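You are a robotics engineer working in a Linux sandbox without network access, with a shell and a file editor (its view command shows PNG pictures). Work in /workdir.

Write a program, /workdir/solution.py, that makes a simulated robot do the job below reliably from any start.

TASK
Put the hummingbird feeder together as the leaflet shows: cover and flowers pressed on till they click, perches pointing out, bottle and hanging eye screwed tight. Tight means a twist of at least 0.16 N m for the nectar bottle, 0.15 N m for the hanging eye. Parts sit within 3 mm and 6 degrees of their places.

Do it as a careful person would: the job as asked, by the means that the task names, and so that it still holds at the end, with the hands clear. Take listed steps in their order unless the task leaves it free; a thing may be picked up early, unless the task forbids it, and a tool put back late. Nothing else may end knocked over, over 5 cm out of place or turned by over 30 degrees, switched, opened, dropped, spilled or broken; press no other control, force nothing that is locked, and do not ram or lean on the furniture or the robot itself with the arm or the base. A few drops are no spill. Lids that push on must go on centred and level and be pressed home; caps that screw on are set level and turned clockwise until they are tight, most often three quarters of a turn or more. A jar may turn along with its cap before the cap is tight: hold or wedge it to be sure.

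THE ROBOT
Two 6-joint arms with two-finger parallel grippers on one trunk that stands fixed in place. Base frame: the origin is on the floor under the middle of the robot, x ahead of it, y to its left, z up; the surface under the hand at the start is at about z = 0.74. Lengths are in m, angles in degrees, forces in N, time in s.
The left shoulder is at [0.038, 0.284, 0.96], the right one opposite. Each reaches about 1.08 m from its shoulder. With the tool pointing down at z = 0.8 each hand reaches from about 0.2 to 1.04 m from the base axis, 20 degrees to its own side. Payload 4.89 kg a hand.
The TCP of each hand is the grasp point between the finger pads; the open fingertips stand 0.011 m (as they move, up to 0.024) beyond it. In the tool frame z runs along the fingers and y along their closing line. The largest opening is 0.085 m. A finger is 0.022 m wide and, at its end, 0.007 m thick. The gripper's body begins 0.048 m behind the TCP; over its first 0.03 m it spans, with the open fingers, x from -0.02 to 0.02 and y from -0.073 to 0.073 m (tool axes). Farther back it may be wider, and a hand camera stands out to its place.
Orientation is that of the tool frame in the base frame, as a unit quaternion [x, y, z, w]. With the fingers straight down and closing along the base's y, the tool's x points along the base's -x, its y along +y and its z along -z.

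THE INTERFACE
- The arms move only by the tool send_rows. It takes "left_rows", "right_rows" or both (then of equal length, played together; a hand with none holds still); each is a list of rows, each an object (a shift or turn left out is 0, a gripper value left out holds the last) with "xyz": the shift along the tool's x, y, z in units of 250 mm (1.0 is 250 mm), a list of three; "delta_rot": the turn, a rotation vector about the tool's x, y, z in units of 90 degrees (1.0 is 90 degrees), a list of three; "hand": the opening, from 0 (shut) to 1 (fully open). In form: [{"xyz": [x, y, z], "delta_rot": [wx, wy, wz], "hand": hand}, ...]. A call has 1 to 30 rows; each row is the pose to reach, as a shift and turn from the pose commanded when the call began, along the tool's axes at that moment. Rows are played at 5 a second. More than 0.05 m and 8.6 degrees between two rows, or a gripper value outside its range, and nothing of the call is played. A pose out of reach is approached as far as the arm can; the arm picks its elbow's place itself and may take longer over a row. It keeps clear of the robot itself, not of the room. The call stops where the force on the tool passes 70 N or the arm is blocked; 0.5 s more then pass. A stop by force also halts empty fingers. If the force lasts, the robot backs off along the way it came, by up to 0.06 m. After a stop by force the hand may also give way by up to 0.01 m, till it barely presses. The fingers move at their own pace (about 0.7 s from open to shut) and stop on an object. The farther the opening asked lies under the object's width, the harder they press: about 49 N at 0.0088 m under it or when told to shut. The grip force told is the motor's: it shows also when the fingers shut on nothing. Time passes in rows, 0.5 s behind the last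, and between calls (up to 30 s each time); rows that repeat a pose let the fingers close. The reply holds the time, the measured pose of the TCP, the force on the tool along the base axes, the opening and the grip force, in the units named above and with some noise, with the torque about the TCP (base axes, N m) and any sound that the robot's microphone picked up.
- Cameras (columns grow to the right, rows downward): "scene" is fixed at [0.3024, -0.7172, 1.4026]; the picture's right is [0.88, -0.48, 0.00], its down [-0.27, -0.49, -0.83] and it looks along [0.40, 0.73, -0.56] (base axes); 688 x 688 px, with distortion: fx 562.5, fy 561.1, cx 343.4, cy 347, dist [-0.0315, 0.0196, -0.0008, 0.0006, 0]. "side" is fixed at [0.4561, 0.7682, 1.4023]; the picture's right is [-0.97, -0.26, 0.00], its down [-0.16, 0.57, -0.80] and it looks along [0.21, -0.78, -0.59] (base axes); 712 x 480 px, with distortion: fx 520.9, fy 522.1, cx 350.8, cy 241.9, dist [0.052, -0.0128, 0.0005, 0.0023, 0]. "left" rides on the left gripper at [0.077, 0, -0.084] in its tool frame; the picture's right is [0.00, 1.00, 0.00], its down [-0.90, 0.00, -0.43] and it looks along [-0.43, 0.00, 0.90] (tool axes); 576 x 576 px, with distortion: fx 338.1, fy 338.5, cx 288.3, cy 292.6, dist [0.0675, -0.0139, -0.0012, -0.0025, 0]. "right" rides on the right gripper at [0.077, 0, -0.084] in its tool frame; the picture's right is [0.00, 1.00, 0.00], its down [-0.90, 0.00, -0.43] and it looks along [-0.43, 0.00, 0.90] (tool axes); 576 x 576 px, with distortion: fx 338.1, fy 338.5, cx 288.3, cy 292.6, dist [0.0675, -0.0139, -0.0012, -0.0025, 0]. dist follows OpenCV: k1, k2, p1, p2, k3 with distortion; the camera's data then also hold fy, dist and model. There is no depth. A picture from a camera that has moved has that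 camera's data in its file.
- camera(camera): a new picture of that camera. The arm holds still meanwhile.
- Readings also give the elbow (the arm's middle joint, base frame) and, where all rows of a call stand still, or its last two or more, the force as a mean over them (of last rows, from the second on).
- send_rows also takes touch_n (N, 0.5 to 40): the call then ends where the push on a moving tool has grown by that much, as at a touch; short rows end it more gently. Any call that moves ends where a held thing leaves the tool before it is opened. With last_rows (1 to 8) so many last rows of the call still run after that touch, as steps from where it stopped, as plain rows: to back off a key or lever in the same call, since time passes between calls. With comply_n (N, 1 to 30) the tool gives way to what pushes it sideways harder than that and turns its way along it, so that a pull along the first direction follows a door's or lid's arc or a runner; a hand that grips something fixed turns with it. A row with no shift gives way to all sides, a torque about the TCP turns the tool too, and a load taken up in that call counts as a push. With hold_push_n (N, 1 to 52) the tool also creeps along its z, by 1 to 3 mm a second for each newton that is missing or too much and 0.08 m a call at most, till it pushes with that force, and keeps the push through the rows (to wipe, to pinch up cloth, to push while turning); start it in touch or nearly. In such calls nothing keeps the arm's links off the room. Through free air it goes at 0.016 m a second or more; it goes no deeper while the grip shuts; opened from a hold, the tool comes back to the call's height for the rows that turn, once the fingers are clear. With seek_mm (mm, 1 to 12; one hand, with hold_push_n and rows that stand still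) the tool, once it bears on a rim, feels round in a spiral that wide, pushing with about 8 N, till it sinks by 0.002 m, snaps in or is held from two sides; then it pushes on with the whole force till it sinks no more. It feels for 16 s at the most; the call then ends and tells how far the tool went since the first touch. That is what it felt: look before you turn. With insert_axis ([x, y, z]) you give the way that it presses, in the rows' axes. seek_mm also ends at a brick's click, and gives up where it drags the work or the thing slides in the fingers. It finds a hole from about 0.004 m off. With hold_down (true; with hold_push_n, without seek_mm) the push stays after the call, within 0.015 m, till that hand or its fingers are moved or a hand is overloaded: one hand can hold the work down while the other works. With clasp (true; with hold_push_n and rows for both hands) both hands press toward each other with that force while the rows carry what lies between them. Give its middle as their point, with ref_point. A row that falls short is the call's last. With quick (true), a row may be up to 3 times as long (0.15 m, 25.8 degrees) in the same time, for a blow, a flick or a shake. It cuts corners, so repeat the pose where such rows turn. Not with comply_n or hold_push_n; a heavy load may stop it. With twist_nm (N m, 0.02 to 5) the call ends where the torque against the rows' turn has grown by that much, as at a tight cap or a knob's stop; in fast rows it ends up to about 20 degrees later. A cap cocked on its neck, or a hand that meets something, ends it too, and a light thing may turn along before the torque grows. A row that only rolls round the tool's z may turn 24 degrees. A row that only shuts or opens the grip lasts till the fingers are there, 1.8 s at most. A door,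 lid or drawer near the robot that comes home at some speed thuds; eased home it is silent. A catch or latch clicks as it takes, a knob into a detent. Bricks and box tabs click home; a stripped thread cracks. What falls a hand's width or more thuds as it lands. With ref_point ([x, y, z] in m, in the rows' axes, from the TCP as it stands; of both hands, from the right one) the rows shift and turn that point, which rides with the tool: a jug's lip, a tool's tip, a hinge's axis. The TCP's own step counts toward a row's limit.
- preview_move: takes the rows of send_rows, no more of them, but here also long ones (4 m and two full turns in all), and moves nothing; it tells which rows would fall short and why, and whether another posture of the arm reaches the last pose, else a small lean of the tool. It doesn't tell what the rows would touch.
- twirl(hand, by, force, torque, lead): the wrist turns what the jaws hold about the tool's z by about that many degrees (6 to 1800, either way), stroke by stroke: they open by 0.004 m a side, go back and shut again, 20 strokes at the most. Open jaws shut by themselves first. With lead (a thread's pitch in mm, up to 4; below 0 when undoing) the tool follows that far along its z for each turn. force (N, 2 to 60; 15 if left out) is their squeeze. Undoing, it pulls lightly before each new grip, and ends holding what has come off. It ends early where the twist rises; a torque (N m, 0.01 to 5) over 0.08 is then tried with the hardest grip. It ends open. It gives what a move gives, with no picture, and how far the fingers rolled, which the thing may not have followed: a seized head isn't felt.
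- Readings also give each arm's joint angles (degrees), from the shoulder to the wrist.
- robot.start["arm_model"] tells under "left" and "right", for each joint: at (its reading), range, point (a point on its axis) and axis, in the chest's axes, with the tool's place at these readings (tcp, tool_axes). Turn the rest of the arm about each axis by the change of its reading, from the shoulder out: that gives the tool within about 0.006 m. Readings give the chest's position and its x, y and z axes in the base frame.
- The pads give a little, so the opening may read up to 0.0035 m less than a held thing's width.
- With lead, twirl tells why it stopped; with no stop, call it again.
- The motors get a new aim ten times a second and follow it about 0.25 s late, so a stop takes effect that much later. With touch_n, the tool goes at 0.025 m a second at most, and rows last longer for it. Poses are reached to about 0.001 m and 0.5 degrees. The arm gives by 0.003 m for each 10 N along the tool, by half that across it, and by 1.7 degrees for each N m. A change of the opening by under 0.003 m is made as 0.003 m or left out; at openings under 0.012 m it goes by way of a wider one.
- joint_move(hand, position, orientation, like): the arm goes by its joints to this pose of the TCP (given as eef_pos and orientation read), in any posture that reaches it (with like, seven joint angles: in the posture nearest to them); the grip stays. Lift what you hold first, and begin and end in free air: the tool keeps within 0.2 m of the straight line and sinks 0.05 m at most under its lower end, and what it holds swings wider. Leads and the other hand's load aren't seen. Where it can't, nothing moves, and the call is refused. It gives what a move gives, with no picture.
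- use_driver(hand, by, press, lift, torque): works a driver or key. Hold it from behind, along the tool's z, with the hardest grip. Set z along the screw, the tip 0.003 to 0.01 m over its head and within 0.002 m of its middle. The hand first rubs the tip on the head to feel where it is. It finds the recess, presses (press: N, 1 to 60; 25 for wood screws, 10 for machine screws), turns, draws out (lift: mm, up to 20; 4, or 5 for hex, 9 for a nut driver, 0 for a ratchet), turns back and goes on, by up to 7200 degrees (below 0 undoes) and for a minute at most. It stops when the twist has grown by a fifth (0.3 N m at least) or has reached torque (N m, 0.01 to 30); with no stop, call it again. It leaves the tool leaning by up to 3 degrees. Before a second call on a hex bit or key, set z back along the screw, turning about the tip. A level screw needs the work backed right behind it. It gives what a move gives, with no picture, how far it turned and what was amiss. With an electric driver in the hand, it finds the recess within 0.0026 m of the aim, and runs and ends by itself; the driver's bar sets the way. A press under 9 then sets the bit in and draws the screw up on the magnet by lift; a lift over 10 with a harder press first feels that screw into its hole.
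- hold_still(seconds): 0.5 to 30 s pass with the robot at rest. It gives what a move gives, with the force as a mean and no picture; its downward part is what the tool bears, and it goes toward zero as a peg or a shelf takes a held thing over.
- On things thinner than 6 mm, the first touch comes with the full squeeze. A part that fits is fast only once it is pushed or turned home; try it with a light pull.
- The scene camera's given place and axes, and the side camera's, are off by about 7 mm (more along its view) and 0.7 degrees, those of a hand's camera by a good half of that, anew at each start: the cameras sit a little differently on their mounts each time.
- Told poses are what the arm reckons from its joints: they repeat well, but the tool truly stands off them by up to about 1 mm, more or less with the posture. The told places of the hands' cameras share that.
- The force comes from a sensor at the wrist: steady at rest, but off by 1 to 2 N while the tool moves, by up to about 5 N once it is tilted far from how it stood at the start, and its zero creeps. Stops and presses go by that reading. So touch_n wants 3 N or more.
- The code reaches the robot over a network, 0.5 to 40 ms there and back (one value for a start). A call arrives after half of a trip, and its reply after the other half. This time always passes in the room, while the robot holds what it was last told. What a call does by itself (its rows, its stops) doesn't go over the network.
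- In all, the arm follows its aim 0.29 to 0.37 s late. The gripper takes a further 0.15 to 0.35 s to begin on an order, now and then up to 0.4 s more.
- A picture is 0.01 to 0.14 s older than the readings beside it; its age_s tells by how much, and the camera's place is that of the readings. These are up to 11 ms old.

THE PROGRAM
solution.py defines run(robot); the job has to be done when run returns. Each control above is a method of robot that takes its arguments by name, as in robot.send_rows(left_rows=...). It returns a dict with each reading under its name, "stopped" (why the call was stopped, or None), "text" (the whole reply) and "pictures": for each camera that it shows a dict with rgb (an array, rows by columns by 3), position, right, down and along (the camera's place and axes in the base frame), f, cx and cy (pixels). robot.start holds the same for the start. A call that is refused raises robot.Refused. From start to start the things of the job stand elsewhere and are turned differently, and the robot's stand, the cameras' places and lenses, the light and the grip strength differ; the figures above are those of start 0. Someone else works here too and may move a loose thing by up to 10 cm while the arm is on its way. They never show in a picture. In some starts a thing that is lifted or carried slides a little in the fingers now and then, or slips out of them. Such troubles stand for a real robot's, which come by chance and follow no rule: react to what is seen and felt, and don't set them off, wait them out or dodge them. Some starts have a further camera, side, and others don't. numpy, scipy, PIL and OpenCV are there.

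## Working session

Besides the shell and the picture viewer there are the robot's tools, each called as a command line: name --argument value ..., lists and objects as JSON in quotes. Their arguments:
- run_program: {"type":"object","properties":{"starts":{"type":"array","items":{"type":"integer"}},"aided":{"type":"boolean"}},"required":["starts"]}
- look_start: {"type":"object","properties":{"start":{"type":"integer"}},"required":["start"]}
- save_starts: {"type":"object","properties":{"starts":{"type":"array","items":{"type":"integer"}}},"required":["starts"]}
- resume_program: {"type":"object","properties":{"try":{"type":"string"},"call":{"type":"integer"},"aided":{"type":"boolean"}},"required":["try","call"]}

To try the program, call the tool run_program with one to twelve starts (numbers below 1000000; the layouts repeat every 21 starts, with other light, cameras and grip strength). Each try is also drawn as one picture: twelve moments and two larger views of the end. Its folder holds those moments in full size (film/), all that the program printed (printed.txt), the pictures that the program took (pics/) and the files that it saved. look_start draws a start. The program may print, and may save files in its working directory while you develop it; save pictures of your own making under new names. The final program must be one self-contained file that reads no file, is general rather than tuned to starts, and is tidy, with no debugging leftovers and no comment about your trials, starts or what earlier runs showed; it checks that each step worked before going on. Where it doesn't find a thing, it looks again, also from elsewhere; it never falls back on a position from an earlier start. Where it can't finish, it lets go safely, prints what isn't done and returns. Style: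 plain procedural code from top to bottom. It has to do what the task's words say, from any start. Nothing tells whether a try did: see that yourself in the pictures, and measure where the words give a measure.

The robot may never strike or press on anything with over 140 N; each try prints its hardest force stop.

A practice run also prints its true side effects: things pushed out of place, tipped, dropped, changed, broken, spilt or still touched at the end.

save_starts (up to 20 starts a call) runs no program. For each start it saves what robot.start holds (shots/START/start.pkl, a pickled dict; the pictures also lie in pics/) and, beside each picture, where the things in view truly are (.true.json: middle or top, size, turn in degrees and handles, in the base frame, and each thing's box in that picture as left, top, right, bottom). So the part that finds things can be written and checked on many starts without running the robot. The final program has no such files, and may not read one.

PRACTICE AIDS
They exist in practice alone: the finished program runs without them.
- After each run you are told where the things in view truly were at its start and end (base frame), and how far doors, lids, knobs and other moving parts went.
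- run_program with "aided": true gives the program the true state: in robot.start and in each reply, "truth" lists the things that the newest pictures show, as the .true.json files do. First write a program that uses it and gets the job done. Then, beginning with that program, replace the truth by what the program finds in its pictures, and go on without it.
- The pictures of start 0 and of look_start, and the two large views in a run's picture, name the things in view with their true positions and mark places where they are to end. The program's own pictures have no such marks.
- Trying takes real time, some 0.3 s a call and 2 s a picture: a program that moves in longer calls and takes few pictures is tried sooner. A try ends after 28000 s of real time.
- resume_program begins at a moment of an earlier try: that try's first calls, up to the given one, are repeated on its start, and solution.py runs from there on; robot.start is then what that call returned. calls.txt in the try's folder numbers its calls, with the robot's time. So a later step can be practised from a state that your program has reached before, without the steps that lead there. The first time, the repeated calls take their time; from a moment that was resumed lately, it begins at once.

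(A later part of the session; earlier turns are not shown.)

```bash
cd /workdir && cat src/d_plan.py
```

```text
def survey(yaw=0):
    """Pictures of the whole work top, by each hand for its own side."""
    return [view for hand in HANDS for x, y in ((620, 340), (900, 340), (900, 110), (620, 110))
            for view in look_at(hand, np.array([x, y * SIDE[hand], TABLE]), 370, yaw)]


def look_round(point):
    """Looks at a place from three sides."""
    hand = next(iter(held), "left" if point[1] > 0 else "right")
    known, spot = list(things), (0, -0.23 if held else 0)
    take_stock([view for yaw in (-100, 0, 100) for view in look_at(hand, point, 250, yaw, spot)])
    for thing in things:
        thing["studied"] |= all(thing is not other for other in known)


def look_again(thing):
    """Drops what is known of a thing and looks for it where it was."""
    forget(thing)
    look_round(np.r_[middle_of(thing["kind"], thing["pose"])[:2], TABLE + 10])


def find(kind, count=1):
    """The loose things of a kind, after looking all over the table again if too few are known."""
    for yaw in (0, 50, -50):
        if len(loose(kind)) < count:
            take_stock(survey(yaw))
    if not loose(kind):
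        raise RuntimeError(f"no {kind} is to be seen")
    return loose(kind)


def follow(thing, views):
    """Measures a thing afresh. If it isn't there as it was, looks for it close by and tells so."""
    pose, score = settle(views, thing["kind"], thing["pose"])
    if score > (0.6 if thing["kind"] == "bottle" else 0.72):
        set_pose(thing, pose)
        return True
    look_again(thing)
    return False


def calibrate(hand):
    """Finds how a hand's camera sits on its mount, from pictures of one large part from near and far and all sides."""
    for _ in range(3):
        thing = min(loose("basin") + loose("cover") or find("basin"),
                    key=lambda thing: norm(thing["pose"][:2, 3] - (500, 100 * SIDE[hand])) - 100 * (thing["kind"] == "basin"))
        kind, point = thing["kind"], middle_of(thing["kind"], thing["pose"])
        views = [view for yaw, distance, spot in ((-135, 170, (0, -0.3)), (-90, 310, (-0.1, -0.4)), (-45, 170, (0.25, -0.3)),
                                                  (45, 170, (0, -0.3)), (90, 310, (0.1, -0.4)), (135, 170, (-0.25, -0.3)))
                 for view in look_at(hand, point, distance, yaw, spot)]
        pose = fit(views, kind, lying(kind, -UP, turn_of(thing["pose"])[2], point, TABLE), FLAT, calibrate=True)
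        scores = [likeness([view], kind, pose)[0] for view in views]
        if len(scores) > 3 and np.median(scores) > 0.85 and min(scores) > 0.6:
            set_pose(thing, pose)
            return
        world["mount error"][hand] = np.eye(4)
        take_stock(views[-1:])
    raise RuntimeError(f"the {hand} camera's pictures don't agree")


# ---------------------------------------------------------------- choosing grips and places

def pinches(kind):
    """Tool poses in a part's own frame that pinch it, each with its width and whether it holds the low end."""
    found = []
    for low, table in ((False, PINCHES), (True, LOW_PINCHES)):
        for width, height, past, radius, yaws, leans in table.get(kind, []):
            for lean in leans:
                side = -1 if lean < 0 else 1
                corner = shift(side * ((11 + past) * min(abs(lean), 90) / 90 - 11), radius, -height if low else height)
                pose = corner @ turn(y=-lean) @ shift(x=11 * side) @ DOWN @ shift(z=-fingertip(width))
                found += [{"pose": turn(x=180 * low) @ turn(z=yaw) @ pose, "width": width, "low": low, "lean": abs(lean)}
                          for yaw in yaws]
    return found


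def rough_pinches(thing):
    """Pinches from above that hold a thing as it lies, well enough to carry it to a better place."""
    kind, found = thing["kind"], []
    points, middle = placed(thing["pose"], SKIN[kind]), middle_of(kind, thing["pose"])
    floor = max(points[:, 2].min() + 2, points[:, 2].max() - 40)
    heading = max(thing["pose"][:2, 0], thing["pose"][:2, 2], key=norm)
    for yaw in np.degrees(np.arctan2(heading[1], heading[0])) + ALL_ROUND:
        for lean in LEANS + (-55, 55):
            for offset in range(-36, 37, 9):
                frame = shift(*middle[:2], floor + 11 * abs(np.sin(np.radians(lean)))) @ turn(z=yaw) @ shift(x=offset)
                frame = frame @ turn(y=lean) @ DOWN
                local = placed(inv(frame), points)
                local = local[(np.abs(local[:, 0]) < 13) & (local[:, 2] < 2)]
                if len(local) and 3 < np.ptp(local[:, 1]) < WIDE - 16:
                    low, high = local[:, 1].min(), local[:, 1].max()
                    spots = np.array([local[np.abs(local[:, 1] - side) < 0.7].mean(0) for side in (low, high)])
                    skew = angle_between(spots[1] - spots[0], (0, 1, 0))
                    if skew < 15 and np.abs(spots[:, 0]).max() < 8 and spots[:, 2].max() < -2:
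                        pose = inv(thing["pose"]) @ frame @ shift(0, (low + high) / 2, -fingertip(high - low))
                        found.append({"pose": pose, "width": high - low, "low": False, "lean": 30 + skew + abs(offset) / 2})
    return found


def backed(tool, height):
    """The tool drawn back along its fingers till it is so much higher."""
    return tool @ shift(z=height / min(tool[2, 2], -0.5))


def posture(hand, tool):
    """What it costs that the tool leans, that the wrist is rolled and that the camera looks flatly."""
    roll = angle_between(-tool[:3, 0], outward(hand, tool[:3, 3]))
    sight = angle_between(tool[:3, :3] @ (-77, 0, 170), -UP)
    return angle_between(tool[:3, 2], -UP) + 0.04 * roll + 0.5 * max(0.0, sight - 35)


def obstacles(but):
    return [placed(thing["pose"], SKIN[thing["kind"]]) for thing in things if thing is not but]


def strain(hand, tool, start, width, opening, clouds):
    """What it costs to come to a pose from a start: little room and a stretched arm. Infinite if it can't be done."""
    corners = placed(tool, np.vstack([hand_points(width), hand_points(opening)]))
    if corners[:, 2].min() < TABLE + 0.8:
        return np.inf
    # The leaflet leans back somewhere behind the parts.
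    cost = max(0.0, (corners[:, 0] - 0.45 * (corners[:, 2] - TABLE)).max() - max(980, tool[0, 3] + 12))
    boxes = np.vstack([hand_boxes(opening), hand_boxes(width)[:1]])
    way = between(tool, start, 18.0)
    for points in clouds:
        points = points[norm(points - tool[:3, 3], axis=1) < 230]
        if len(points):
            gap = min(hand_gap(pose, boxes, points) for pose in [tool] + way)
            if gap < 1.2:
                return np.inf
            cost += 3 * max(0.0, 9 - gap)
    points = np.vstack(clouds + [np.zeros((1, 3))])
    for pose in (shift(z=25) @ tool, tool, start):
        angles = arm_angles(hand, pose)
        if angles is None:
            return np.inf
        joints = np.vstack([arm_pose(hand, angles)[1][2:], placed(pose, 150 * -UP)])
        links = np.vstack([np.linspace(a, b, 7) for a, b in zip(joints, joints[1:])])
        if links[:, 2].min() < TABLE + 75 or cKDTree(links).query(points, distance_upper_bound=72)[0].min() < 72:
            return np.inf
        cost += 0.4 * max(0.0, 35 - angles[2])
    top, angles = overhead(hand, start)
    if angles is None or any(hand_gap(pose, boxes, points) < 8 for pose in between(start, top, 30.0)):
        return np.inf
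    return cost


def plan_place(hand, thing, grip, width, goals):
    """The cost and the number of the goal at which a part, so gripped, is best put down."""
    clouds = obstacles(thing)
    tools = [goal @ inv(grip) for goal in goals]
    best = (np.inf, None)
    for bound, k in sorted((posture(hand, tool), k) for k, tool in enumerate(tools)):
        if bound > min(best[0] - 12, 85):
            break
        cost = bound + strain(hand, tools[k], shift(z=45) @ tools[k], width, width + 8, clouds)
        if cost < best[0] and not bumps(thing, goals[k]):
            best = (cost, k)
    return best


def bumps(thing, pose):
    """Whether a part, lowered to a pose, would meet a loose thing other than the basin."""
    own = placed(pose, SKIN[thing["kind"]])
    others = np.vstack([placed(other["pose"], SKIN[other["kind"]]) for other in things if other is not thing
                        and "seat" not in other and other["kind"] not in ("basin", "base")] + [np.zeros((1, 3))])
    others = others[others[:, 2] > own[:, 2].min() - 5]
    return len(others) > 0 and cKDTree(own[:, :2]).query(others[:, :2], distance_upper_bound=5)[0].min() < 5


def plan_meeting(giver, thing, giving, width):
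    """The taker's pinch and the part's pose at which the hands meet in a V, low over a free spot, or None."""
    taker, options = OTHER[giver], []
    own = placed(giving, np.vstack([hand_points(width, 5), hand_points(width + 12, 5)]))
    for pinch in pinches(thing["kind"]):
        spread = angle_between(giving[:3, 2], pinch["pose"][:3, 2])
        if not pinch["low"] and 55 < spread < 170:
            alike = abs(giving[:3, 1] @ pinch["pose"][:3, 1])
            options.append((pinch["lean"] + 25 * alike + 0.3 * abs(spread - 90), pinch))
    spots, clouds, tries = (free_spot(thing, 130), (640, 0)), obstacles(thing), 0
    for _, pinch in sorted(options, key=lambda option: option[0]):
        taking = pinch["pose"]
        boxes = np.vstack([hand_boxes(pinch["width"]), hand_boxes(pinch["width"] + 18)])
        if tries == 8 or min(hand_gap(taking @ shift(z=-back), boxes, own) for back in (0, 15, 30)) < 3:
            continue
        tries += 1
        across, down = giving[:3, 2] - taking[:3, 2], giving[:3, 2] + taking[:3, 2]
        frame = np.eye(4)
        frame[1, :3], frame[2, :3] = -SIDE[giver] * across / norm(across), -down / norm(down)
        frame[0, :3] = np.cross(frame[1, :3], frame[2, :3])
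        for spot, lift, pitch in product(spots, (15, 90), (0, -25, 20)):
            pose = shift(*spot, TABLE) @ turn(y=pitch) @ frame @ shift(*-(giving[:3, 3] + taking[:3, 3]) / 2)
            pose = shift(z=lift + max(shortfall(giver, pose @ giving), shortfall(taker, pose @ taking))) @ pose
            if all(strain(hand, pose @ tool, pose @ tool @ shift(z=-100), width, width + 18, clouds) < 20
                   for hand, tool in ((giver, giving), (taker, taking))):
                return pinch, pose
    return None


def plan_pick(choice, hands, goals, near=None):
    """The best thing to pick up, with hand, pinch and opening, or None. Poses like near are preferred.

    The pinch lets the thing be put at one of the goals; with no goals, it only has to hold.
    """
    kind, options = choice[0]["kind"], []
    for thing in choice:
        for pinch in pinches(kind) + ([] if goals else rough_pinches(thing)):
            tool = thing["pose"] @ pinch["pose"]
            if tool[2, 2] < -0.5:
                extra = (50 if pinch["low"] else pinch["lean"]) + (0 if near is None else 0.1 * norm(turn_of(inv(near) @ tool)))
                options += [(posture(hand, tool) + extra, hand, thing, pinch, tool) for hand in hands]
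    clouds = {id(thing): obstacles(thing) for thing in choice}
    least, best, failed = np.inf, None, []
    for bound, hand, thing, pinch, tool in sorted(options, key=lambda option: option[0]):
        if bound > least - 2:
            break
        width, own = pinch["width"], placed(thing["pose"], SKIN[kind])
        if failed.count((hand, pinch["lean"])) > 1 or arm_angles(hand, tool) is None:
            continue
        if hand_gap(tool, hand_boxes(width + 8)[1:], own) < 1:
            continue
        cost, play = min((bound + 16 - play + strain(hand, tool, backed(tool, 68), width, width + play, clouds[id(thing)]), play)
                         for play in (16, 9))
        if cost < least - 2:
            if not goals or (plan_meeting(hand, thing, pinch["pose"], width) if pinch["low"] else
                             plan_place(hand, thing, inv(pinch["pose"]), width, goals)[1] is not None):
                least, best = cost, (hand, thing, pinch, width + play)
            elif pinch["low"]:
                failed.append((hand, pinch["lean"]))
    return best


def free_spot(thing, wanted):
    """The place within easy reach of both arms that has most room round it, up to the room wanted."""
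    spots = np.array([(x, y) for x in range(560, 781, 10) for y in range(-200, 201, 10)] + [thing["pose"][:2, 3]])
    room = np.full(len(spots), float(wanted))
    for other in things:
        if other is not thing:
            gaps = cKDTree(placed(other["pose"], SKIN[other["kind"]])[:, :2]).query(spots)[0]
            room = np.minimum(room, gaps - (25 if other["kind"] in ("bottle", "moat", "eye") else 0))
    worth = room - 0.08 * norm(spots - (640, 0), axis=1)
    worth[-1] += 8 if 560 < spots[-1, 0] < 780 and abs(spots[-1, 1]) < 200 else -np.inf
    return spots[worth.argmax()]
```

```bash
cd /workdir && cat src/e_do.py; cat dbg.py; cat build.sh; cat lg.sh
```

```text
# ---------------------------------------------------------------- picking and placing

def take(hand, thing, width):
    """Shuts the fingers on a thing, gently on the thin moat, and tells whether they hold it."""
    opening = set_fingers(hand, width - 5 if thing["kind"] == "moat" else 0)
    if not max(width - 4, 0.8) < opening < width + 3.5:
        return False
    thing["grip"], thing["width"] = inv(tool_of(hand)) @ thing["pose"], opening
    held[hand], world["slipped"] = thing, False
    return True


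def release(hand, play=8):
    set_fingers(hand, held[hand]["width"] + play)
    del held.pop(hand)["grip"]


def still_held(hand):
    """Whether the hand holds its part. One that has slipped out is looked for."""
    if hand in held and (world["slipped"] or opening_of(hand) < max(held[hand]["width"] - 3.5, 0.8)):
        thing = held.pop(hand)
        move(hand, shift(z=shortfall(hand, tool_of(hand))) @ tool_of(hand))
        look_again(thing)
    return hand in held


def measure_grip(hand, views, slack=0.05, slide=4.0):
    """Measures how a part sits in the fingers. It may be off by slack, and have slid down and swung between the pads."""
    thing, tool = held[hand], tool_of(hand)
    sideways = np.cross(tool[:3, 1], UP) / norm(np.cross(tool[:3, 1], UP))
    axes = np.c_[sideways, tool[:3, 1], np.cross(sideways, tool[:3, 1])]
    pivot = placed(tool, (fingertip(thing["width"]) - 6) * UP)
    pose = fit(views, thing["kind"], thing["pose"], (slack, 0.3 + slack, slide, 0.1 + slack, 1.5, 1 + slack), axes, pivot)
    thing["pose"], thing["grip"] = pose, inv(tool) @ pose


def pick(kind, goals, count=1):
    """Picks up a loose part so that it can be put at one of the goals. Gives the hand that holds it, or None.

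    A part that lies too far off or too awkwardly for that is carried to a free spot instead.
    """
    for thing in find(kind, count):
        if kind in ("flower", "perch") and thing["pose"][2, 2] < 0.999 and not thing["studied"]:
            look_again(thing)
    choice = find(kind)
    plan = plan_pick(choice, HANDS, goals)
    if plan is None:
        goals = []
        plan = plan_pick(choice, HANDS, goals)
    if plan is None:
        for thing in choice:
            look_again(thing)
        return None
    for _ in range(4):
        hand, thing, pinch, opening = plan
        aimed = thing["pose"] @ pinch["pose"]
        if not travel(hand, backed(aimed, 68), opening):
            return None
        views = [look(hand)]
        if not follow(thing, views):
            return None
        take_stock(views)
        plan = plan_pick([thing], [hand], goals, aimed)
        if plan is None:
            return None
        pinch, opening = plan[2:]
        tool = thing["pose"] @ pinch["pose"]
        if norm(tool[:3, 3] - aimed[:3, 3]) < 20 and norm(turn_of(inv(aimed) @ tool)) < 25:
            break
    else:
        return None
    send(hand, between(tool_of(hand), backed(tool, 62)) + [backed(tool, 45), backed(tool, 32), backed(tool, 32)], opening)
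    move(hand, tool, step=4.0, touch_n=8)
    if norm(tool_of(hand)[:3, 3] - tool[:3, 3]) > 3 or not take(hand, thing, pinch["width"]):
        set_fingers(hand, opening)
        move(hand, backed(tool, 68))
        look_again(thing)
        return None
    thing["lay"] = -thing["pose"][2, :3]
    move(hand, shift(z=25) @ tool, step=10.0)
    if not goals:
        put_down(hand)
    if not still_held(hand):
        return None
    return hand_over(hand) if pinch["low"] else hand


def hand_over(giver):
    """Passes a part to the other hand, which takes it by its top. Gives that hand, or None."""
    taker, thing = OTHER[giver], held[giver]
    for _ in range(3):
        meeting = plan_meeting(giver, thing, inv(thing["grip"]), thing["width"])
        if meeting is None:
            break
        pinch, pose = meeting
        opening = pinch["width"] + 18
        travel(giver, pose @ inv(thing["grip"]))
        if not still_held(giver):
            return None
        travel(taker, thing["pose"] @ pinch["pose"] @ shift(z=-100), opening, alone=False)
        move(taker, thing["pose"] @ pinch["pose"] @ shift(z=-60))
        measure_grip(giver, [look(taker), look(giver)], 2)
        tool = thing["pose"] @ pinch["pose"]
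        move(taker, tool @ shift(z=-45))
        arrived = move(taker, tool, step=5.0, touch_n=8)
        if arrived and opening_of(giver) > thing["width"] - 3.5:
            del held[giver]
            grip, width = thing["grip"], thing["width"]
            if take(taker, thing, pinch["width"]):
                set_fingers(giver, width + 12)
                move(giver, tool_of(giver) @ shift(z=-80), step=20.0)
                if not still_held(taker):
                    return None
                measure_grip(taker, [look(taker)], 1)
                return taker
            held[giver], thing["grip"] = thing, grip
            set_fingers(taker, opening)
        move(taker, tool @ shift(z=-80))
        if not still_held(giver):
            return None
    put_down(giver)
    return None


def lower(hand, goal, height, step):
    """Lowers the held part from a height till it touches or is a little past the goal. Gives its height over the goal."""
    thing = held[hand]
    end = shift(*goal[:3, 3] - thing["pose"][:3, 3]) @ tool_of(hand)
    send(hand, [shift(z=z) @ end for z in np.arange(height, -4, -step)], touch_n=4)
    return thing["pose"][2, 3] - goal[2, 3]


def leave(hand):
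    """Lets go and lifts the open hand off."""
    release(hand)
    move(hand, shift(z=45) @ tool_of(hand), step=15.0)


def put_down(hand, goals=None):
    """Sets the held part down at one of the goals, or on a free spot, as it lay before or upright."""
    thing = held[hand]
    if goals is None:
        spot = free_spot(thing, 110)
        goals = [lying(thing["kind"], down, yaw, spot, TABLE) for down in (thing["lay"], -UP) for yaw in ALL_ROUND]
    k = plan_place(hand, thing, thing["grip"], thing["width"], goals)[1]
    goal = goals[k or 0]
    travel(hand, shift(z=15) @ goal @ inv(thing["grip"]))
    if still_held(hand):
        lower(hand, goal, 13, 2.0)
        leave(hand)
        thing["pose"], thing["studied"] = goal, False


def foundation():
    """The basin, with its cover once that is on."""
    return find("base" if "base" in world["kinds"] else "basin")[-1]


def open_seats(kind):
    """The seats that are still empty, with every turn that the part may have in them."""
    seats = [seat for seat in SEATS[kind]
             if all(norm(seat[:3, 3] - thing["seat"][:3, 3]) > 5 for thing in mounted(kind))]
    yaws = {"perch": [0], "cover": [0, 90, 180, 270]}.get(kind, ALL_ROUND)
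    return [seat @ turn(z=yaw) for seat in seats for yaw in yaws]


def insert(hand):
    """Lowers the held part into its seat, aiming a little beside it in turn if it meets the rim. Gives the seat, or None.

    The camera sees the eye only edge-on and can't tell how far it hangs out of the fingers. That is
    felt first, on the top of the stud and well beside the hole.
    """
    thing = held[hand]
    kind = thing["kind"]
    rim, free = ENTRY[kind]
    seats, slide = open_seats(kind), 4.0
    pace = 2.0 if kind in ("cover", "bottle") else 1.2
    beside = [(0, 3.7)] if kind == "eye" else []
    nudges = beside + [(0, 0), (0, 0), (1, 0), (-1, 0), (0, 1), (0, -1), (2, 0), (-2, 0), (1, 1), (-1, -1), (1, -1), (-1, 1)]
    for _ in range(len(nudges)):
        base = foundation()
        k = plan_place(hand, thing, thing["grip"], thing["width"], [base["pose"] @ seat for seat in seats])[1]
        if k is None:
            return None
        seat, tool = seats[k], base["pose"] @ seats[k] @ inv(thing["grip"])
        spot = (0, -0.25) if kind in ("flower", "perch") else (0, -0.45)
        travel(hand, facing(hand, shift(*-tool[:3, 3]) @ tool, base["pose"][:3, 3] + 30 * UP, 170 + 0.9 * seat[2, 3], spot))
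        if not still_held(hand):
            return None
        views = [look(hand)]
        measure_grip(hand, views, slide=slide)
        if not follow(base, views):
            if not still_held(hand) or not loose(base["kind"]):
                return None
            continue
        nudge = nudges.pop(0)
        goal = shift(*pace * (nudge[0] * np.cross(tool[:3, 1], UP) + nudge[1] * tool[:3, 1])) @ base["pose"] @ seat
        if travel(hand, shift(z=rim + 9) @ goal @ inv(thing["grip"])):
            height = lower(hand, goal, rim + 7, 1.2)
            if nudge in beside or beside and height > rim + 1:
                thing["grip"] = inv(tool_of(hand)) @ shift(z=np.clip(rim - height, -9, 6)) @ thing["pose"]
                slide = 0.05
            elif height < rim - 0.55 * (rim - free):
                return seat if still_held(hand) else None
        move(hand, shift(z=20) @ tool_of(hand), step=10.0)
        if not still_held(hand):
            return None
    return None


# ---------------------------------------------------------------- pressing and screwing

def press_home(hand, kind, pose):
    """Presses a part with the fingertips till it clicks. Tells whether it is home."""
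    opening, height = (46, 12) if kind == "cover" else (0, 22.3)
    tools = [pose @ shift(z=height + fingertip(opening)) @ turn(z=yaw) @ DOWN for yaw in ALL_ROUND]
    tools.sort(key=lambda tool: norm(turn_of(inv(tool_of(hand)) @ tool)))
    tool = next((tool for tool in tools if arm_angles(hand, tool) is not None), None)
    if tool is None or not travel(hand, shift(z=22) @ tool, opening):
        return False
    rest = load_on(hand)
    send(hand, [shift(z=z) @ tool for z in np.arange(20, -4, -2.0)], touch_n=5)
    depth = 0.0
    while not world["clicked"] and (load_on(hand) - rest)[0] < 50 and depth < 34 and tool_of(hand)[2, 3] > tool[2, 3] - 3:
        depth += 4
        if not send(hand, [shift(z=-4) @ tool_of(hand)] * 2):
            break
    home = abs(tool_of(hand)[2, 3] - tool[2, 3]) < 3 and (world["clicked"] or (load_on(hand) - rest)[0] > 48)
    move(hand, shift(z=depth / 2 + 40) @ tool_of(hand), step=15.0)
    return home


def bear_down(hand, force, rest):
    """Sets the downward push; the arm is the spring."""
    for _ in range(4):
        missing = force - (load_on(hand) - rest)[0]
        if abs(missing) > 3:
            send(hand, [shift(z=-missing / 2.3) @ tool_of(hand)] * 2)


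def screw_by(hand, angle, pitch, **options):
    """Turns the held part clockwise about its axis and follows its thread."""
    tool, axis = tool_of(hand), held[hand]["pose"][:3, 3]
    turns = list(np.linspace(0, angle, int(np.ceil(abs(angle) / 8)) + 1)[1:]) + [angle]
    return send(hand, [shift(z=-pitch * a / 360) @ about(axis, turn(z=-a)) @ tool for a in turns], **options)


def tighten(hand, rest):
    """Turns on in small steps, under a growing push, till the twist is enough. Gives the twist that was reached."""
    twist = 0.0
    for force in range(28, 42):
        if twist < TIGHT:
            bear_down(hand, force, rest)
            screw_by(hand, 2.5, 0)
            twist = max(twist, (load_on(hand) - rest)[1])
    return twist


def regrip(hand):
    """Lets go of the part that is being screwed on, rolls the wrist back and takes it again from straight above.

    Tells whether it was still there. If not, it is looked for.
    """
    thing = held[hand]
    kind = thing["kind"]
    (width, height), (_, stroke, clear, _) = PINCHES[kind][0][:2], THREADS[kind]
    release(hand, clear - thing["width"])
    foot = np.r_[thing["pose"][:2, 3], TABLE + SEATS[kind][0][2, 3] + ENTRY[kind][1]]
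    thing["pose"] = shift(*foot) @ turn_onto(thing["pose"][:3, 2], UP) @ shift(*-thing["pose"][:3, 3]) @ thing["pose"]
    tool = tool_of(hand)
    level = shift(*foot + (height + fingertip(width)) * UP) @ turn_onto(tool[:3, 2], -UP) @ shift(*-tool[:3, 3]) @ tool
    send(hand, between(tool, level) + [level @ turn(z=-a) for a in np.r_[np.linspace(0, stroke, 11), stroke]])
    if take(hand, thing, width):
        return True
    set_fingers(hand, clear)
    move(hand, shift(z=70) @ tool_of(hand))
    look_again(thing)
    return False


def screw_tight(hand):
    """Screws the held part on, stroke by stroke. The push keeps the feeder from turning along. Tells whether it is tight.

    A part that binds at once sits askew: it is turned back out.
    """
    pitch, _, _, most = THREADS[held[hand]["kind"]]
    turned = 0.0
    while turned < most:
        rest, roll = load_on(hand), roll_of(hand)
        bear_down(hand, 20, rest)
        ran_free = screw_by(hand, np.clip(125 - roll, 8, 230), pitch, twist_nm=0.08)
        binds = not ran_free or (load_on(hand) - rest)[1] > 0.1
        twist = tighten(hand, rest) if binds else 0.0
        stroke = roll_of(hand) - roll
        turned += stroke
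        bear_down(hand, 0, rest)
        if twist > 0.18:
            if turned < 120:
                screw_by(hand, -turned - 10, pitch)
            return turned >= 120
        if stroke < 4 or roll_of(hand) > 60 and not regrip(hand):
            break
    return False


# ---------------------------------------------------------------- the steps

def seat_likeness(views, thing):
    return likeness(views, thing["kind"], fit(views, thing["kind"], thing["pose"], (1, 1, 0.5, 3, 3, 20)))


def inspect(hand):
    """Looks at the feeder from as many sides as it takes to see all that was pushed on. What is gone is looked for."""
    views, doubtful = [], mounted("flower") + mounted("perch") + mounted("moat")
    distance, spot = (280, (0, 0)) if mounted("bottle") else (220, (0, -0.23))
    for yaw in (0, 140, -140, 70, -70):
        base = foundation()
        views += look_at(hand, base["pose"][:3, 3] + 30 * UP, distance, yaw, spot)
        if not follow(base, views):
            views = []
        doubtful = [thing for thing in doubtful if seat_likeness(views[-1:], thing)[0] < 0.5]
        if not doubtful:
            return
    for thing in doubtful:
        if seat_likeness(views, thing)[1] > 0.8:
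            forget(thing)
    look_round(foundation()["pose"][:3, 3])


def site_basin():
    """Stands the basin where both arms reach it and the perches will have room."""
    for _ in range(6):
        basin = foundation()
        spot = free_spot(basin, 150)
        if norm(spot - basin["pose"][:2, 3]) < 25:
            return
        goals = [shift(*spot, TABLE) @ turn(z=yaw) for yaw in ALL_ROUND]
        hand = pick("basin", goals)
        if hand:
            put_down(hand, goals)
            views = look_at(hand, np.r_[spot, TABLE], 260)
            take_stock(views)
    raise RuntimeError("the basin can't be stood where there is room")


def turn_basin_frame():
    """The basin is round: its frame is turned so that the perches will point where there is most room."""
    basin = foundation()
    others = cKDTree(np.vstack(obstacles(basin))[:, :2])
    bars = np.vstack([placed(seat, SKIN["perch"]) for seat in SEATS["perch"]])
    basin["pose"] = max((shift(*basin["pose"][:3, 3]) @ turn(z=yaw) for yaw in range(0, 90, 10)),
                        key=lambda pose: others.query(placed(pose, bars)[:, :2])[0].min())


def join_cover(hand, cover):
    """From now on the basin and its cover are one thing, the base, provided that a picture shows them so."""
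    base, kinds = foundation(), world["kinds"]
    base["kind"], base["pose"] = "base", cover["pose"] @ inv(SEATS["cover"][0])
    world["kinds"] = kinds - {"basin", "cover"} | {"base"}
    if not follow(base, look_at(hand, base["pose"][:3, 3], 220)) and not loose("base"):
        world["kinds"] = kinds


def mount(kind):
    """One go at fetching a part and fixing it in its seat."""
    if kind == "cover":
        site_basin()
        turn_basin_frame()
    goals = [foundation()["pose"] @ seat for seat in open_seats(kind)]
    hand = pick(kind, goals, missing().count(kind))
    if hand is None:
        return
    thing, world["clicked"] = held[hand], False
    seat = insert(hand)
    if seat is None or kind in THREADS and not screw_tight(hand):
        if hand in held:
            put_down(hand)
            look_again(thing)
        return
    leave(hand)
    thing["seat"] = seat @ SAG if kind == "perch" else seat
    thing["pose"] = foundation()["pose"] @ thing["seat"]
    if kind in ("cover", "flower") and not any(press_home(hand, kind, thing["pose"]) for _ in range(2)):
        look_again(thing)
    elif kind == "cover":
        forget(thing)
        join_cover(hand, thing)
    else:
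        inspect(hand)


def begin(robot):
    things.clear()
    held.clear()
    chest = shift(*1000 * np.array(robot.start["chest position"]))
    chest[:3, :3] = np.array(robot.start["chest axes"]).T
    world.update({"robot": robot, "reply": robot.start, "chest": chest, "arms": {}, "clicked": False, "slipped": False,
                  "kinds": set(SHAPES) - {"base"}, "mount error": {hand: np.eye(4) for hand in HANDS}})
    world["mount"] = inv(tool_of("left")) @ camera_pose(robot.start["pictures"]["left"])
    for hand in HANDS:
        model = robot.start["arm_model"][hand]
        arm = {name: np.delete(np.array(model[name], float), 2, axis=0) for name in ("at", "range", "point", "axis")}
        arm["point"] *= 1000
        arm["axis"] /= norm(arm["axis"], axis=1, keepdims=True)
        arm["tool"] = shift(*1000 * np.array(model["tcp"]))
        arm["tool"][:3, :3] = np.array(model["tool_axes"]).T
        world["arms"][hand] = arm


def run(robot):
    begin(robot)
    try:
        views = survey()
        for hand in HANDS:
            take_stock([view for view in views if view["hand"] == hand], ["red"])
        for hand in reversed(HANDS):
            calibrate(hand)
        things.clear()
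        take_stock(views)
        for kind in SEATS:
            find(kind, len(SEATS[kind]))
        site_basin()
        for hand in HANDS:
            calibrate(hand)
        for _ in range(40):
            if missing():
                mount(missing()[0])
    except (RuntimeError, robot.Refused) as trouble:
        print(f"Stopped: {trouble}.")
        for hand in list(held):
            put_down(hand)
    print(f"Not mounted: {', '.join(missing())}." if missing() else "The feeder is put together.")
    for hand in HANDS:
        park(hand)


# ================================================================ debugging harness
import pickle, time, copy, traceback
DBG = {"n": 0, "depth": 0, "views": [], "calls": [], "states": {}, "truth": {}, "t0": time.process_time()}
np.set_printoptions(precision=1, suppress=True, linewidth=200)
NAMES = {'nectar basin': 'basin', 'feeder cover': 'cover', 'feeding flower': 'flower', 'perch': 'perch', 'nectar bottle': 'bottle',
         'ant moat': 'moat', 'hanging eye': 'eye', 'flower holder': 'flower holder', 'bottle holder': 'bottle holder'}


def say(*a):
    print(f"[{DBG['n']}|{world['reply']['clock']:.0f}s]" + " " * DBG["depth"], *a, file=DBG.setdefault("log", None) or DBG.__setitem__("log", open("trace.txt", "w")) or DBG["log"], flush=True)


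def brief(x):
    if isinstance(x, dict) and "kind" in x:
        return f"<{x['kind']} {middle_of(x['kind'], x['pose'])} z{np.round(x['pose'][:3, 2], 2).tolist()}>"
    if isinstance(x, dict) and "width" in x:
        return f"pinch(w{x['width']:.0f} low{int(x['low'])} l{x['lean']:.0f})"
    if isinstance(x, np.ndarray):
        return str(x[:3, 3]) if x.shape == (4, 4) else str(x)
    if isinstance(x, (list, tuple)):
        return "(" + " ".join(brief(y) for y in x) + ")" if len(x) <= 4 and not (x and isinstance(x[0], dict) and "rgb" in x[0]) and not (x and isinstance(x[0], np.ndarray)) else f"#{len(x)}"
    if isinstance(x, float):
        return f"{x:.2f}"
    return str(x)


def versus(thing):
    kind = thing["kind"]
    truth = [t for t in DBG["truth"] if NAMES.get(t["name"]) == ("basin" if kind == "base" else kind)]
    if not truth:
        return ""
    mine = placed(thing["pose"], 14 * UP) if kind == "base" else middle_of(kind, thing["pose"])
    t = min(truth, key=lambda t: norm(np.array(t["centre"]) * 1000 - mine))
    return f" err{mine - np.array(t['centre']) * 1000} tilt{t['tilt']} yaw{t['yaw']}"


class Spy:
    def __init__(self, robot):
        self.robot, self.start, self.Refused = robot, robot.start, robot.Refused

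    def __getattr__(self, name):
        def call(**kw):
            if DBG["n"] > 900:
                raise KeyError("too many calls")
            reply = getattr(self.robot, name)(**kw)
            DBG["n"] += 1
            if reply.get("truth"):
                DBG["truth"] = reply["truth"]
            if name == "camera":
                hand = kw["camera"]
                DBG["views"].append({"n": DBG["n"], "hand": hand, "tool": tool_of(hand) if hand in HANDS else None, "opening": opening_of(hand) if hand in HANDS else None,
                                     "truth": reply.get("truth"), "things": copy.deepcopy(things), "error": copy.deepcopy(world["mount error"]),
                                     "kinds": set(world["kinds"]), "stack": [f.name for f in traceback.extract_stack()[-14:-2] if f.name not in ("inner", "<listcomp>")]})
            else:
                DBG["calls"].append({"n": DBG["n"], "kw": kw, "reply": {k: v for k, v in reply.items() if k not in ("pictures", "truth")}})
                notes = [l for l in reply["text"].splitlines() if not l.startswith(("left_", "right_", "clock", "chest"))]
                if (reply["stopped"] and "touch_n" not in kw and "twist_nm" not in kw) or any("heard" in l for l in notes):
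                    say("   !!", reply["stopped"], [l for l in notes if "heard" in l])
            return reply
        return call


def trace(name, before=False, after=None):
    plain = globals()[name]

    def inner(*a, **k):
        if before:
            say(name, *map(brief, a))
            DBG["depth"] += 1
        try:
            out = plain(*a, **k)
        finally:
            DBG["depth"] -= before
        say(("/" + name) if before else name + " " + " ".join(map(brief, a)), "->", brief(out), after(*a) if after else "")
        return out
    globals()[name] = inner


def snapshot():
    DBG["states"][DBG["n"]] = copy.deepcopy(({k: v for k, v in world.items() if k not in ("robot", "reply")}, things, held))


def listing(*a):
    return "".join(f"\n        {brief(t)} {t.get('score', 0):.2f}{versus(t)}" for t in things)


for name in ("pick", "hand_over", "put_down", "insert", "press_home", "screw_tight", "inspect", "site_basin", "survey", "look_round"):
    trace(name, True)
trace("calibrate", True, lambda h: f"{world['mount error'][h][:3, 3]} {np.round(turn_of(world['mount error'][h]), 2).tolist()}")
plain_plan = plan_pick


def plan_pick(choice, hands, goals, near=None):
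    t = time.process_time()
    plan = plain_plan(choice, hands, goals, near)
    if near is None or plan is None:
        say("plan_pick", len(choice), len(goals), brief(plan), f"{time.process_time() - t:.1f}s")
    return plan


trace("follow", False, lambda t, v: f"like{np.round(likeness(v, t['kind'], t['pose']), 2).tolist()}" + versus(t))
trace("take", False, lambda h, t, w: f"opening {opening_of(h):.1f}")
trace("add", False, lambda t: f"{t['score']:.2f}" + versus(t))
trace("forget")
trace("lower", False, lambda h, *a: f"load{np.round(load_on(h), 2).tolist()}")
trace("screw_by", False, lambda h, *a: f"load{np.round(load_on(h), 3).tolist()} z{tool_of(h)[2, 3]:.1f} roll{roll_of(h):.0f}")
plain_measure = measure_grip


def measure_grip(hand, views, *a, **k):
    old = held[hand]["grip"]
    plain_measure(hand, views, *a, **k)
    t = held[hand]
    say("measure_grip", t["kind"], "moved", middle_of(t["kind"], t["grip"]) - middle_of(t["kind"], old), turn_of(t["grip"] @ inv(old)),
        np.round(likeness(views, t["kind"], t["pose"]), 2).tolist(), versus(t))


plain_mount, plain_run, plain_begin = mount, run, begin


def mount(kind):
    snapshot()
    say("=== MOUNT", kind, f"cpu {time.process_time() - DBG['t0']:.0f}", listing() if kind == "cover" else "")
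    plain_mount(kind)


def run(robot):
    try:
        plain_run(Spy(robot))
        say("end", f"cpu {time.process_time() - DBG['t0']:.0f}")
    finally:
        pickle.dump({k: DBG[k] for k in ("views", "calls", "states")} | {"start": {k: v for k, v in robot.start.items()}}, open("meta.pkl", "wb"))


plain_sits = seat_likeness


def seat_likeness(views, thing):
    like = plain_sits(views, thing)
    if like[1] > 0.1 and like[0] < 0.65:
        say("sits", brief(thing), np.round(like, 2).tolist())
    return like
#!/bin/bash
# build.sh [extra files]: joins the sources into solution.py
cd /workdir; cat src/a_shapes.py src/b_arm.py src/c_see.py src/d_plan.py src/e_do.py > core.py; cat core.py "$@" > solution.py
#!/bin/bash
# lg.sh run start [from-call] [to-call]: the trace, shortened
f=/workdir/runs/$(printf %03d $1)_start$2/trace.txt; [ -f $f ] || f=$(dirname $f)/printed.txt
awk -v a=${3:-0} -v b=${4:-99999} '{ if (match($0,/^\[[0-9]+/)) n=substr($0,2,RLENGTH-1)+0; if (n>=a && n<=b) print }' $f | grep -v -e '^        <' -e '/pick -> [lr]' -e '/survey' -e '/look_round' -e '/put_down' -e '\] *pick ' -e '\] *insert ' -e '\] *press_home ' -e '\] *inspect' -e '/inspect' -e '\] *calibrate' | sed -E 's/ z\[-?0\.0[0-9]?, -?0\.0[0-9]?, 1\.0\]//g; s/ #1 / /; s/ tilt0//; s/ yaw-?[0-9.]+//; s/ +/ /g; s/\[ /[/g; s/ \]/]/g; s/np\.float64//g' | cut -c1-170
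```

```bash
cd /workdir && ./build.sh dbg.py && python -c "import ast;ast.parse(open('solution.py').read())" && ls runs | tail -8
```

```text
026_start3
026_start4
027_start0
027_start3
027_start4
027_start5
027_start6
027_start7
```

run_program --starts '[0,1,3,5,6,9]' --aided true

```text
start 0: the program ran to its end; ended at 859 s after 443 calls; force stops 0; side effects: none; picture: runs/028_start0/film.png
truly, at the start (base frame, m): nectar basin middle [0.715, -0.027, 0.754], turned 3.0 degrees; perch middle [0.617, -0.163, 0.754], turned -125.0 degrees; perch middle [0.692, 0.08, 0.754], turned -19.0 degrees; perch middle [0.587, 0.345, 0.754], turned 158.0 degrees; perch middle [0.886, 0.312, 0.754], turned 180.0 degrees; ant moat middle [0.903, 0.077, 0.748], turned 119.0 degrees; feeder cover middle [0.737, 0.212, 0.754], turned -87.0 degrees; feeding flower middle [0.861, -0.089, 0.751], turned 107.0 degrees; feeding flower middle [0.869, -0.311, 0.751], turned 94.0 degrees; feeding flower middle [0.843, -0.37, 0.751], turned 21.0 degrees; feeding flower middle [0.649, -0.23, 0.751], turned 84.0 degrees; nectar bottle middle [0.897, -0.245, 0.768], turned -68.0 degrees; hanging eye middle [0.843, -0.156, 0.747], turned 140.0 degrees; flower holder middle [0.755, -0.265, 0.747], turned -90.0 degrees
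truly, at the end (base frame, m): nectar basin middle [0.571, -0.011, 0.754], turned -6.0 degrees; perch middle [0.656, -0.038, 0.772], turned -18.0 degrees; perch middle [0.544, -0.095, 0.772], turned -108.0 degrees; perch middle [0.599, 0.074, 0.772], turned 72.0 degrees; perch middle [0.487, 0.017, 0.772], turned 162.0 degrees; ant moat middle [0.572, -0.011, 0.892], turned 92.0 degrees; feeder cover middle [0.571, -0.011, 0.773], turned -108.0 degrees; feeding flower middle [0.529, 0.003, 0.775], turned 129.0 degrees; feeding flower middle [0.585, 0.032, 0.775], turned 114.0 degrees; feeding flower middle [0.558, -0.054, 0.775], turned 41.0 degrees; feeding flower middle [0.614, -0.025, 0.775], turned 84.0 degrees; nectar bottle middle [0.571, -0.011, 0.834], turned -132.0 degrees; hanging eye middle [0.571, -0.011, 0.91], turned 114.0 degrees
The feeder is put together.

start 1: the program ran to its end; ended at 901 s after 424 calls; force stops 0; side effects: none; picture: runs/028_start1/film.png
truly, at the start (base frame, m): nectar basin middle [0.874, -0.023, 0.754], turned -148.0 degrees; perch middle [0.752, 0.176, 0.754], turned -101.0 degrees; perch middle [0.719, 0.085, 0.754], turned 73.0 degrees; perch middle [0.696, 0.309, 0.754], turned 69.0 degrees; perch middle [0.723, 0.394, 0.754], turned -18.0 degrees; ant moat middle [0.929, -0.337, 0.748], turned 45.0 degrees; feeder cover middle [0.909, 0.184, 0.754], turned 25.0 degrees; feeding flower middle [0.813, -0.21, 0.751], turned 52.0 degrees; feeding flower middle [0.588, -0.19, 0.751], turned 48.0 degrees; feeding flower middle [0.992, -0.071, 0.751], turned 20.0 degrees; feeding flower middle [0.819, -0.277, 0.751], turned -98.0 degrees; nectar bottle middle [0.71, -0.035, 0.768], turned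 -119.0 degrees; hanging eye middle [0.847, -0.152, 0.747], turned 68.0 degrees; flower holder middle [0.755, -0.215, 0.747], turned -90.0 degrees; bottle holder middle [0.94, -0.16, 0.753], turned -90.0 degrees
truly, at the end (base frame, m): nectar basin middle [0.565, 0.141, 0.754], turned -115.0 degrees; perch middle [0.535, 0.225, 0.772], turned 110.0 degrees; perch middle [0.649, 0.171, 0.772], turned 20.0 degrees; perch middle [0.482, 0.111, 0.772], turned -160.0 degrees; perch middle [0.596, 0.057, 0.772], turned -70.0 degrees; ant moat middle [0.565, 0.141, 0.892], turned 80.0 degrees; feeder cover middle [0.565, 0.141, 0.773], turned 20.0 degrees; feeding flower middle [0.523, 0.126, 0.775], turned 69.0 degrees; feeding flower middle [0.608, 0.156, 0.775], turned 67.0 degrees; feeding flower middle [0.55, 0.183, 0.775], turned -159.0 degrees; feeding flower middle [0.581, 0.099, 0.775], turned -79.0 degrees; nectar bottle middle [0.565, 0.141, 0.834], turned -118.0 degrees; hanging eye middle [0.565, 0.141, 0.91], turned -45.0 degrees
The feeder is put together.

start 3: the program ran to its end; ended at 818 s after 405 calls; force stops 0; side effects: none; picture: runs/028_start3/film.png
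truly, at the start (base frame, m): nectar basin middle [0.919, -0.015, 0.754], turned -82.0 degrees; perch middle [0.777, 0.427, 0.754], turned -35.0 degrees; perch middle [0.718, -0.017, 0.754], turned -41.0 degrees; perch middle [0.647, 0.255, 0.754], turned -164.0 degrees; perch middle [0.868, 0.419, 0.754], turned -5.0 degrees; ant moat middle [0.884, -0.325, 0.748], turned 166.0 degrees; feeder cover middle [0.806, 0.231, 0.754], turned -74.0 degrees; feeding flower middle [0.74, 0.104, 0.751], turned 35.0 degrees; feeding flower middle [0.67, -0.268, 0.751], turned -147.0 degrees; feeding flower middle [0.668, 0.083, 0.751], turned 80.0 degrees; feeding flower middle [0.808, -0.019, 0.751], turned 169.0 degrees; nectar bottle middle [0.604, -0.281, 0.768], turned 10.0 degrees; hanging eye middle [0.838, -0.157, 0.747], turned 137.0 degrees; flower holder middle [0.755, -0.215, 0.747], turned -90.0 degrees
truly, at the end (base frame, m): nectar basin middle [0.565, -0.067, 0.754], turned -150.0 degrees; perch middle [0.62, 0.003, 0.772], turned 52.0 degrees; perch middle [0.511, -0.137, 0.772], turned -128.0 degrees; perch middle [0.495, -0.012, 0.772], turned 142.0 degrees; perch middle [0.636, -0.121, 0.772], turned -38.0 degrees; ant moat middle [0.565, -0.067, 0.892], turned 179.0 degrees; feeder cover middle [0.565, -0.067, 0.773], turned -128.0 degrees; feeding flower middle [0.53, -0.039, 0.775], turned 8.0 degrees; feeding flower middle [0.593, -0.031, 0.775], turned -118.0 degrees; feeding flower middle [0.601, -0.095, 0.775], turned 67.0 degrees; feeding flower middle [0.538, -0.102, 0.775], turned 166.0 degrees; nectar bottle middle [0.565, -0.067, 0.834], turned -141.0 degrees; hanging eye middle [0.565, -0.067, 0.91], turned 122.0 degrees
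The feeder is put together.

start 5: the program ran to its end; ended at 264 s after 94 calls; force stops 0; side effects: none; picture: runs/028_start5/film.png
truly, at the start (base frame, m): nectar basin middle [0.959, -0.031, 0.754], turned 5.0 degrees; perch middle [0.771, 0.006, 0.754], turned 175.0 degrees; perch middle [0.767, 0.33, 0.754], turned -6.0 degrees; perch middle [0.649, 0.13, 0.754], turned -133.0 degrees; perch middle [0.865, 0.367, 0.754], turned -63.0 degrees; ant moat middle [0.847, -0.246, 0.748], turned 105.0 degrees; feeder cover middle [0.882, 0.179, 0.754], turned 107.0 degrees; feeding flower middle [0.861, -0.031, 0.751], turned 111.0 degrees; feeding flower middle [0.955, -0.247, 0.751], turned 16.0 degrees; feeding flower middle [0.802, -0.082, 0.751], turned -142.0 degrees; feeding flower middle [0.628, -0.148, 0.751], turned 16.0 degrees; nectar bottle middle [0.787, -0.445, 0.768], turned 97.0 degrees; hanging eye middle [0.92, -0.312, 0.747], turned 178.0 degrees; flower holder middle [0.73, -0.233, 0.747], turned -77.0 degrees
truly, at the end (base frame, m): nectar basin middle [0.995, 0.007, 0.754], turned 5.0 degrees; perch middle [0.771, 0.006, 0.754], turned 175.0 degrees; perch middle [0.767, 0.33, 0.754], turned -6.0 degrees; perch middle [0.649, 0.13, 0.754], turned -133.0 degrees; perch middle [0.865, 0.367, 0.754], turned -63.0 degrees; ant moat middle [0.847, -0.246, 0.748], turned 105.0 degrees; feeder cover middle [0.882, 0.179, 0.754], turned 107.0 degrees; feeding flower middle [0.861, -0.031, 0.751], turned 111.0 degrees; feeding flower middle [0.955, -0.247, 0.751], turned 16.0 degrees; feeding flower middle [0.802, -0.082, 0.751], turned -142.0 degrees; feeding flower middle [0.628, -0.148, 0.751], turned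 16.0 degrees; nectar bottle middle [0.787, -0.445, 0.768], turned 97.0 degrees; hanging eye middle [0.92, -0.312, 0.747], turned 178.0 degrees
Stopped: the basin can't be stood where there is room.
Not mounted: cover, flower, flower, flower, flower, perch, perch, perch, perch, bottle, moat, eye.

start 6: the program ran to its end; ended at 1716 s after 781 calls; force stops 0; side effects: none; picture: runs/028_start6/film.png
truly, at the start (base frame, m): nectar basin middle [0.849, -0.067, 0.754], turned 102.0 degrees; perch middle [0.635, -0.056, 0.754], turned -14.0 degrees; perch middle [0.991, -0.009, 0.754], turned -98.0 degrees; perch middle [0.944, 0.12, 0.754], turned -29.0 degrees; perch middle [0.728, 0.218, 0.754], turned 22.0 degrees; ant moat middle [0.632, -0.306, 0.748], turned 174.0 degrees; feeder cover middle [0.874, 0.364, 0.754], turned 69.0 degrees; feeding flower middle [0.958, -0.399, 0.751], turned 176.0 degrees; feeding flower middle [0.956, -0.114, 0.751], turned 99.0 degrees; feeding flower middle [0.633, -0.141, 0.751], turned -13.0 degrees; feeding flower middle [0.698, -0.033, 0.751], turned 110.0 degrees; nectar bottle middle [0.842, 0.069, 0.768], turned -81.0 degrees; hanging eye middle [0.86, -0.441, 0.747], turned -65.0 degrees; flower holder middle [0.755, -0.265, 0.747], turned -90.0 degrees
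truly, at the end (base frame, m): nectar basin middle [0.593, 0.109, 0.754], turned 132.0 degrees; perch middle [0.677, 0.08, 0.772], turned -20.0 degrees; perch middle [0.67, -0.059, 0.753], turned -42.0 degrees; perch middle [0.623, 0.193, 0.772], turned 70.0 degrees; perch middle [0.563, 0.025, 0.772], turned -110.0 degrees; ant moat middle [0.632, -0.306, 0.748], turned 174.0 degrees; feeder cover middle [0.593, 0.109, 0.773], turned 70.0 degrees; feeding flower middle [0.608, 0.152, 0.775], turned -143.0 degrees; feeding flower middle [0.635, 0.094, 0.775], turned 127.0 degrees; feeding flower middle [0.551, 0.124, 0.775], turned -2.0 degrees; feeding flower middle [0.578, 0.067, 0.775], turned 112.0 degrees; nectar bottle middle [0.842, 0.069, 0.768], turned -81.0 degrees; hanging eye middle [0.86, -0.441, 0.747], turned -65.0 degrees
Not mounted: perch, bottle, moat, eye.

start 9: the program ran to its end; ended at 882 s after 426 calls; force stops 0; side effects: none; picture: runs/028_start9/film.png
truly, at the start (base frame, m): nectar basin middle [0.906, -0.055, 0.754], turned 151.0 degrees; perch middle [0.691, -0.022, 0.754], turned -18.0 degrees; perch middle [0.614, 0.142, 0.754], turned 78.0 degrees; perch middle [0.604, 0.243, 0.754], turned -35.0 degrees; perch middle [0.955, 0.324, 0.754], turned -77.0 degrees; ant moat middle [0.848, -0.212, 0.748], turned 77.0 degrees; feeder cover middle [0.861, 0.14, 0.754], turned -87.0 degrees; feeding flower middle [0.86, -0.281, 0.751], turned -162.0 degrees; feeding flower middle [0.622, -0.057, 0.751], turned -153.0 degrees; feeding flower middle [0.763, -0.015, 0.751], turned 145.0 degrees; feeding flower middle [0.897, -0.427, 0.751], turned 140.0 degrees; nectar bottle middle [0.7, -0.202, 0.768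], turned -36.0 degrees; hanging eye middle [0.717, -0.46, 0.747], turned 17.0 degrees; flower holder middle [0.778, -0.268, 0.747], turned -90.0 degrees; bottle holder middle [0.94, -0.21, 0.753], turned -90.0 degrees
truly, at the end (base frame, m): nectar basin middle [0.561, 0.031, 0.754], turned 129.0 degrees; perch middle [0.564, -0.058, 0.772], turned -88.0 degrees; perch middle [0.558, 0.12, 0.772], turned 92.0 degrees; perch middle [0.65, 0.034, 0.772], turned 2.0 degrees; perch middle [0.472, 0.029, 0.772], turned -178.0 degrees; ant moat middle [0.56, 0.031, 0.892], turned 105.0 degrees; feeder cover middle [0.561, 0.031, 0.773], turned -88.0 degrees; feeding flower middle [0.562, -0.014, 0.775], turned 125.0 degrees; feeding flower middle [0.559, 0.076, 0.775], turned -142.0 degrees; feeding flower middle [0.606, 0.032, 0.775], turned 164.0 degrees; feeding flower middle [0.516, 0.03, 0.775], turned -170.0 degrees; nectar bottle middle [0.561, 0.031, 0.834], turned 149.0 degrees; hanging eye middle [0.561, 0.031, 0.91], turned 131.0 degrees
The feeder is put together.
```

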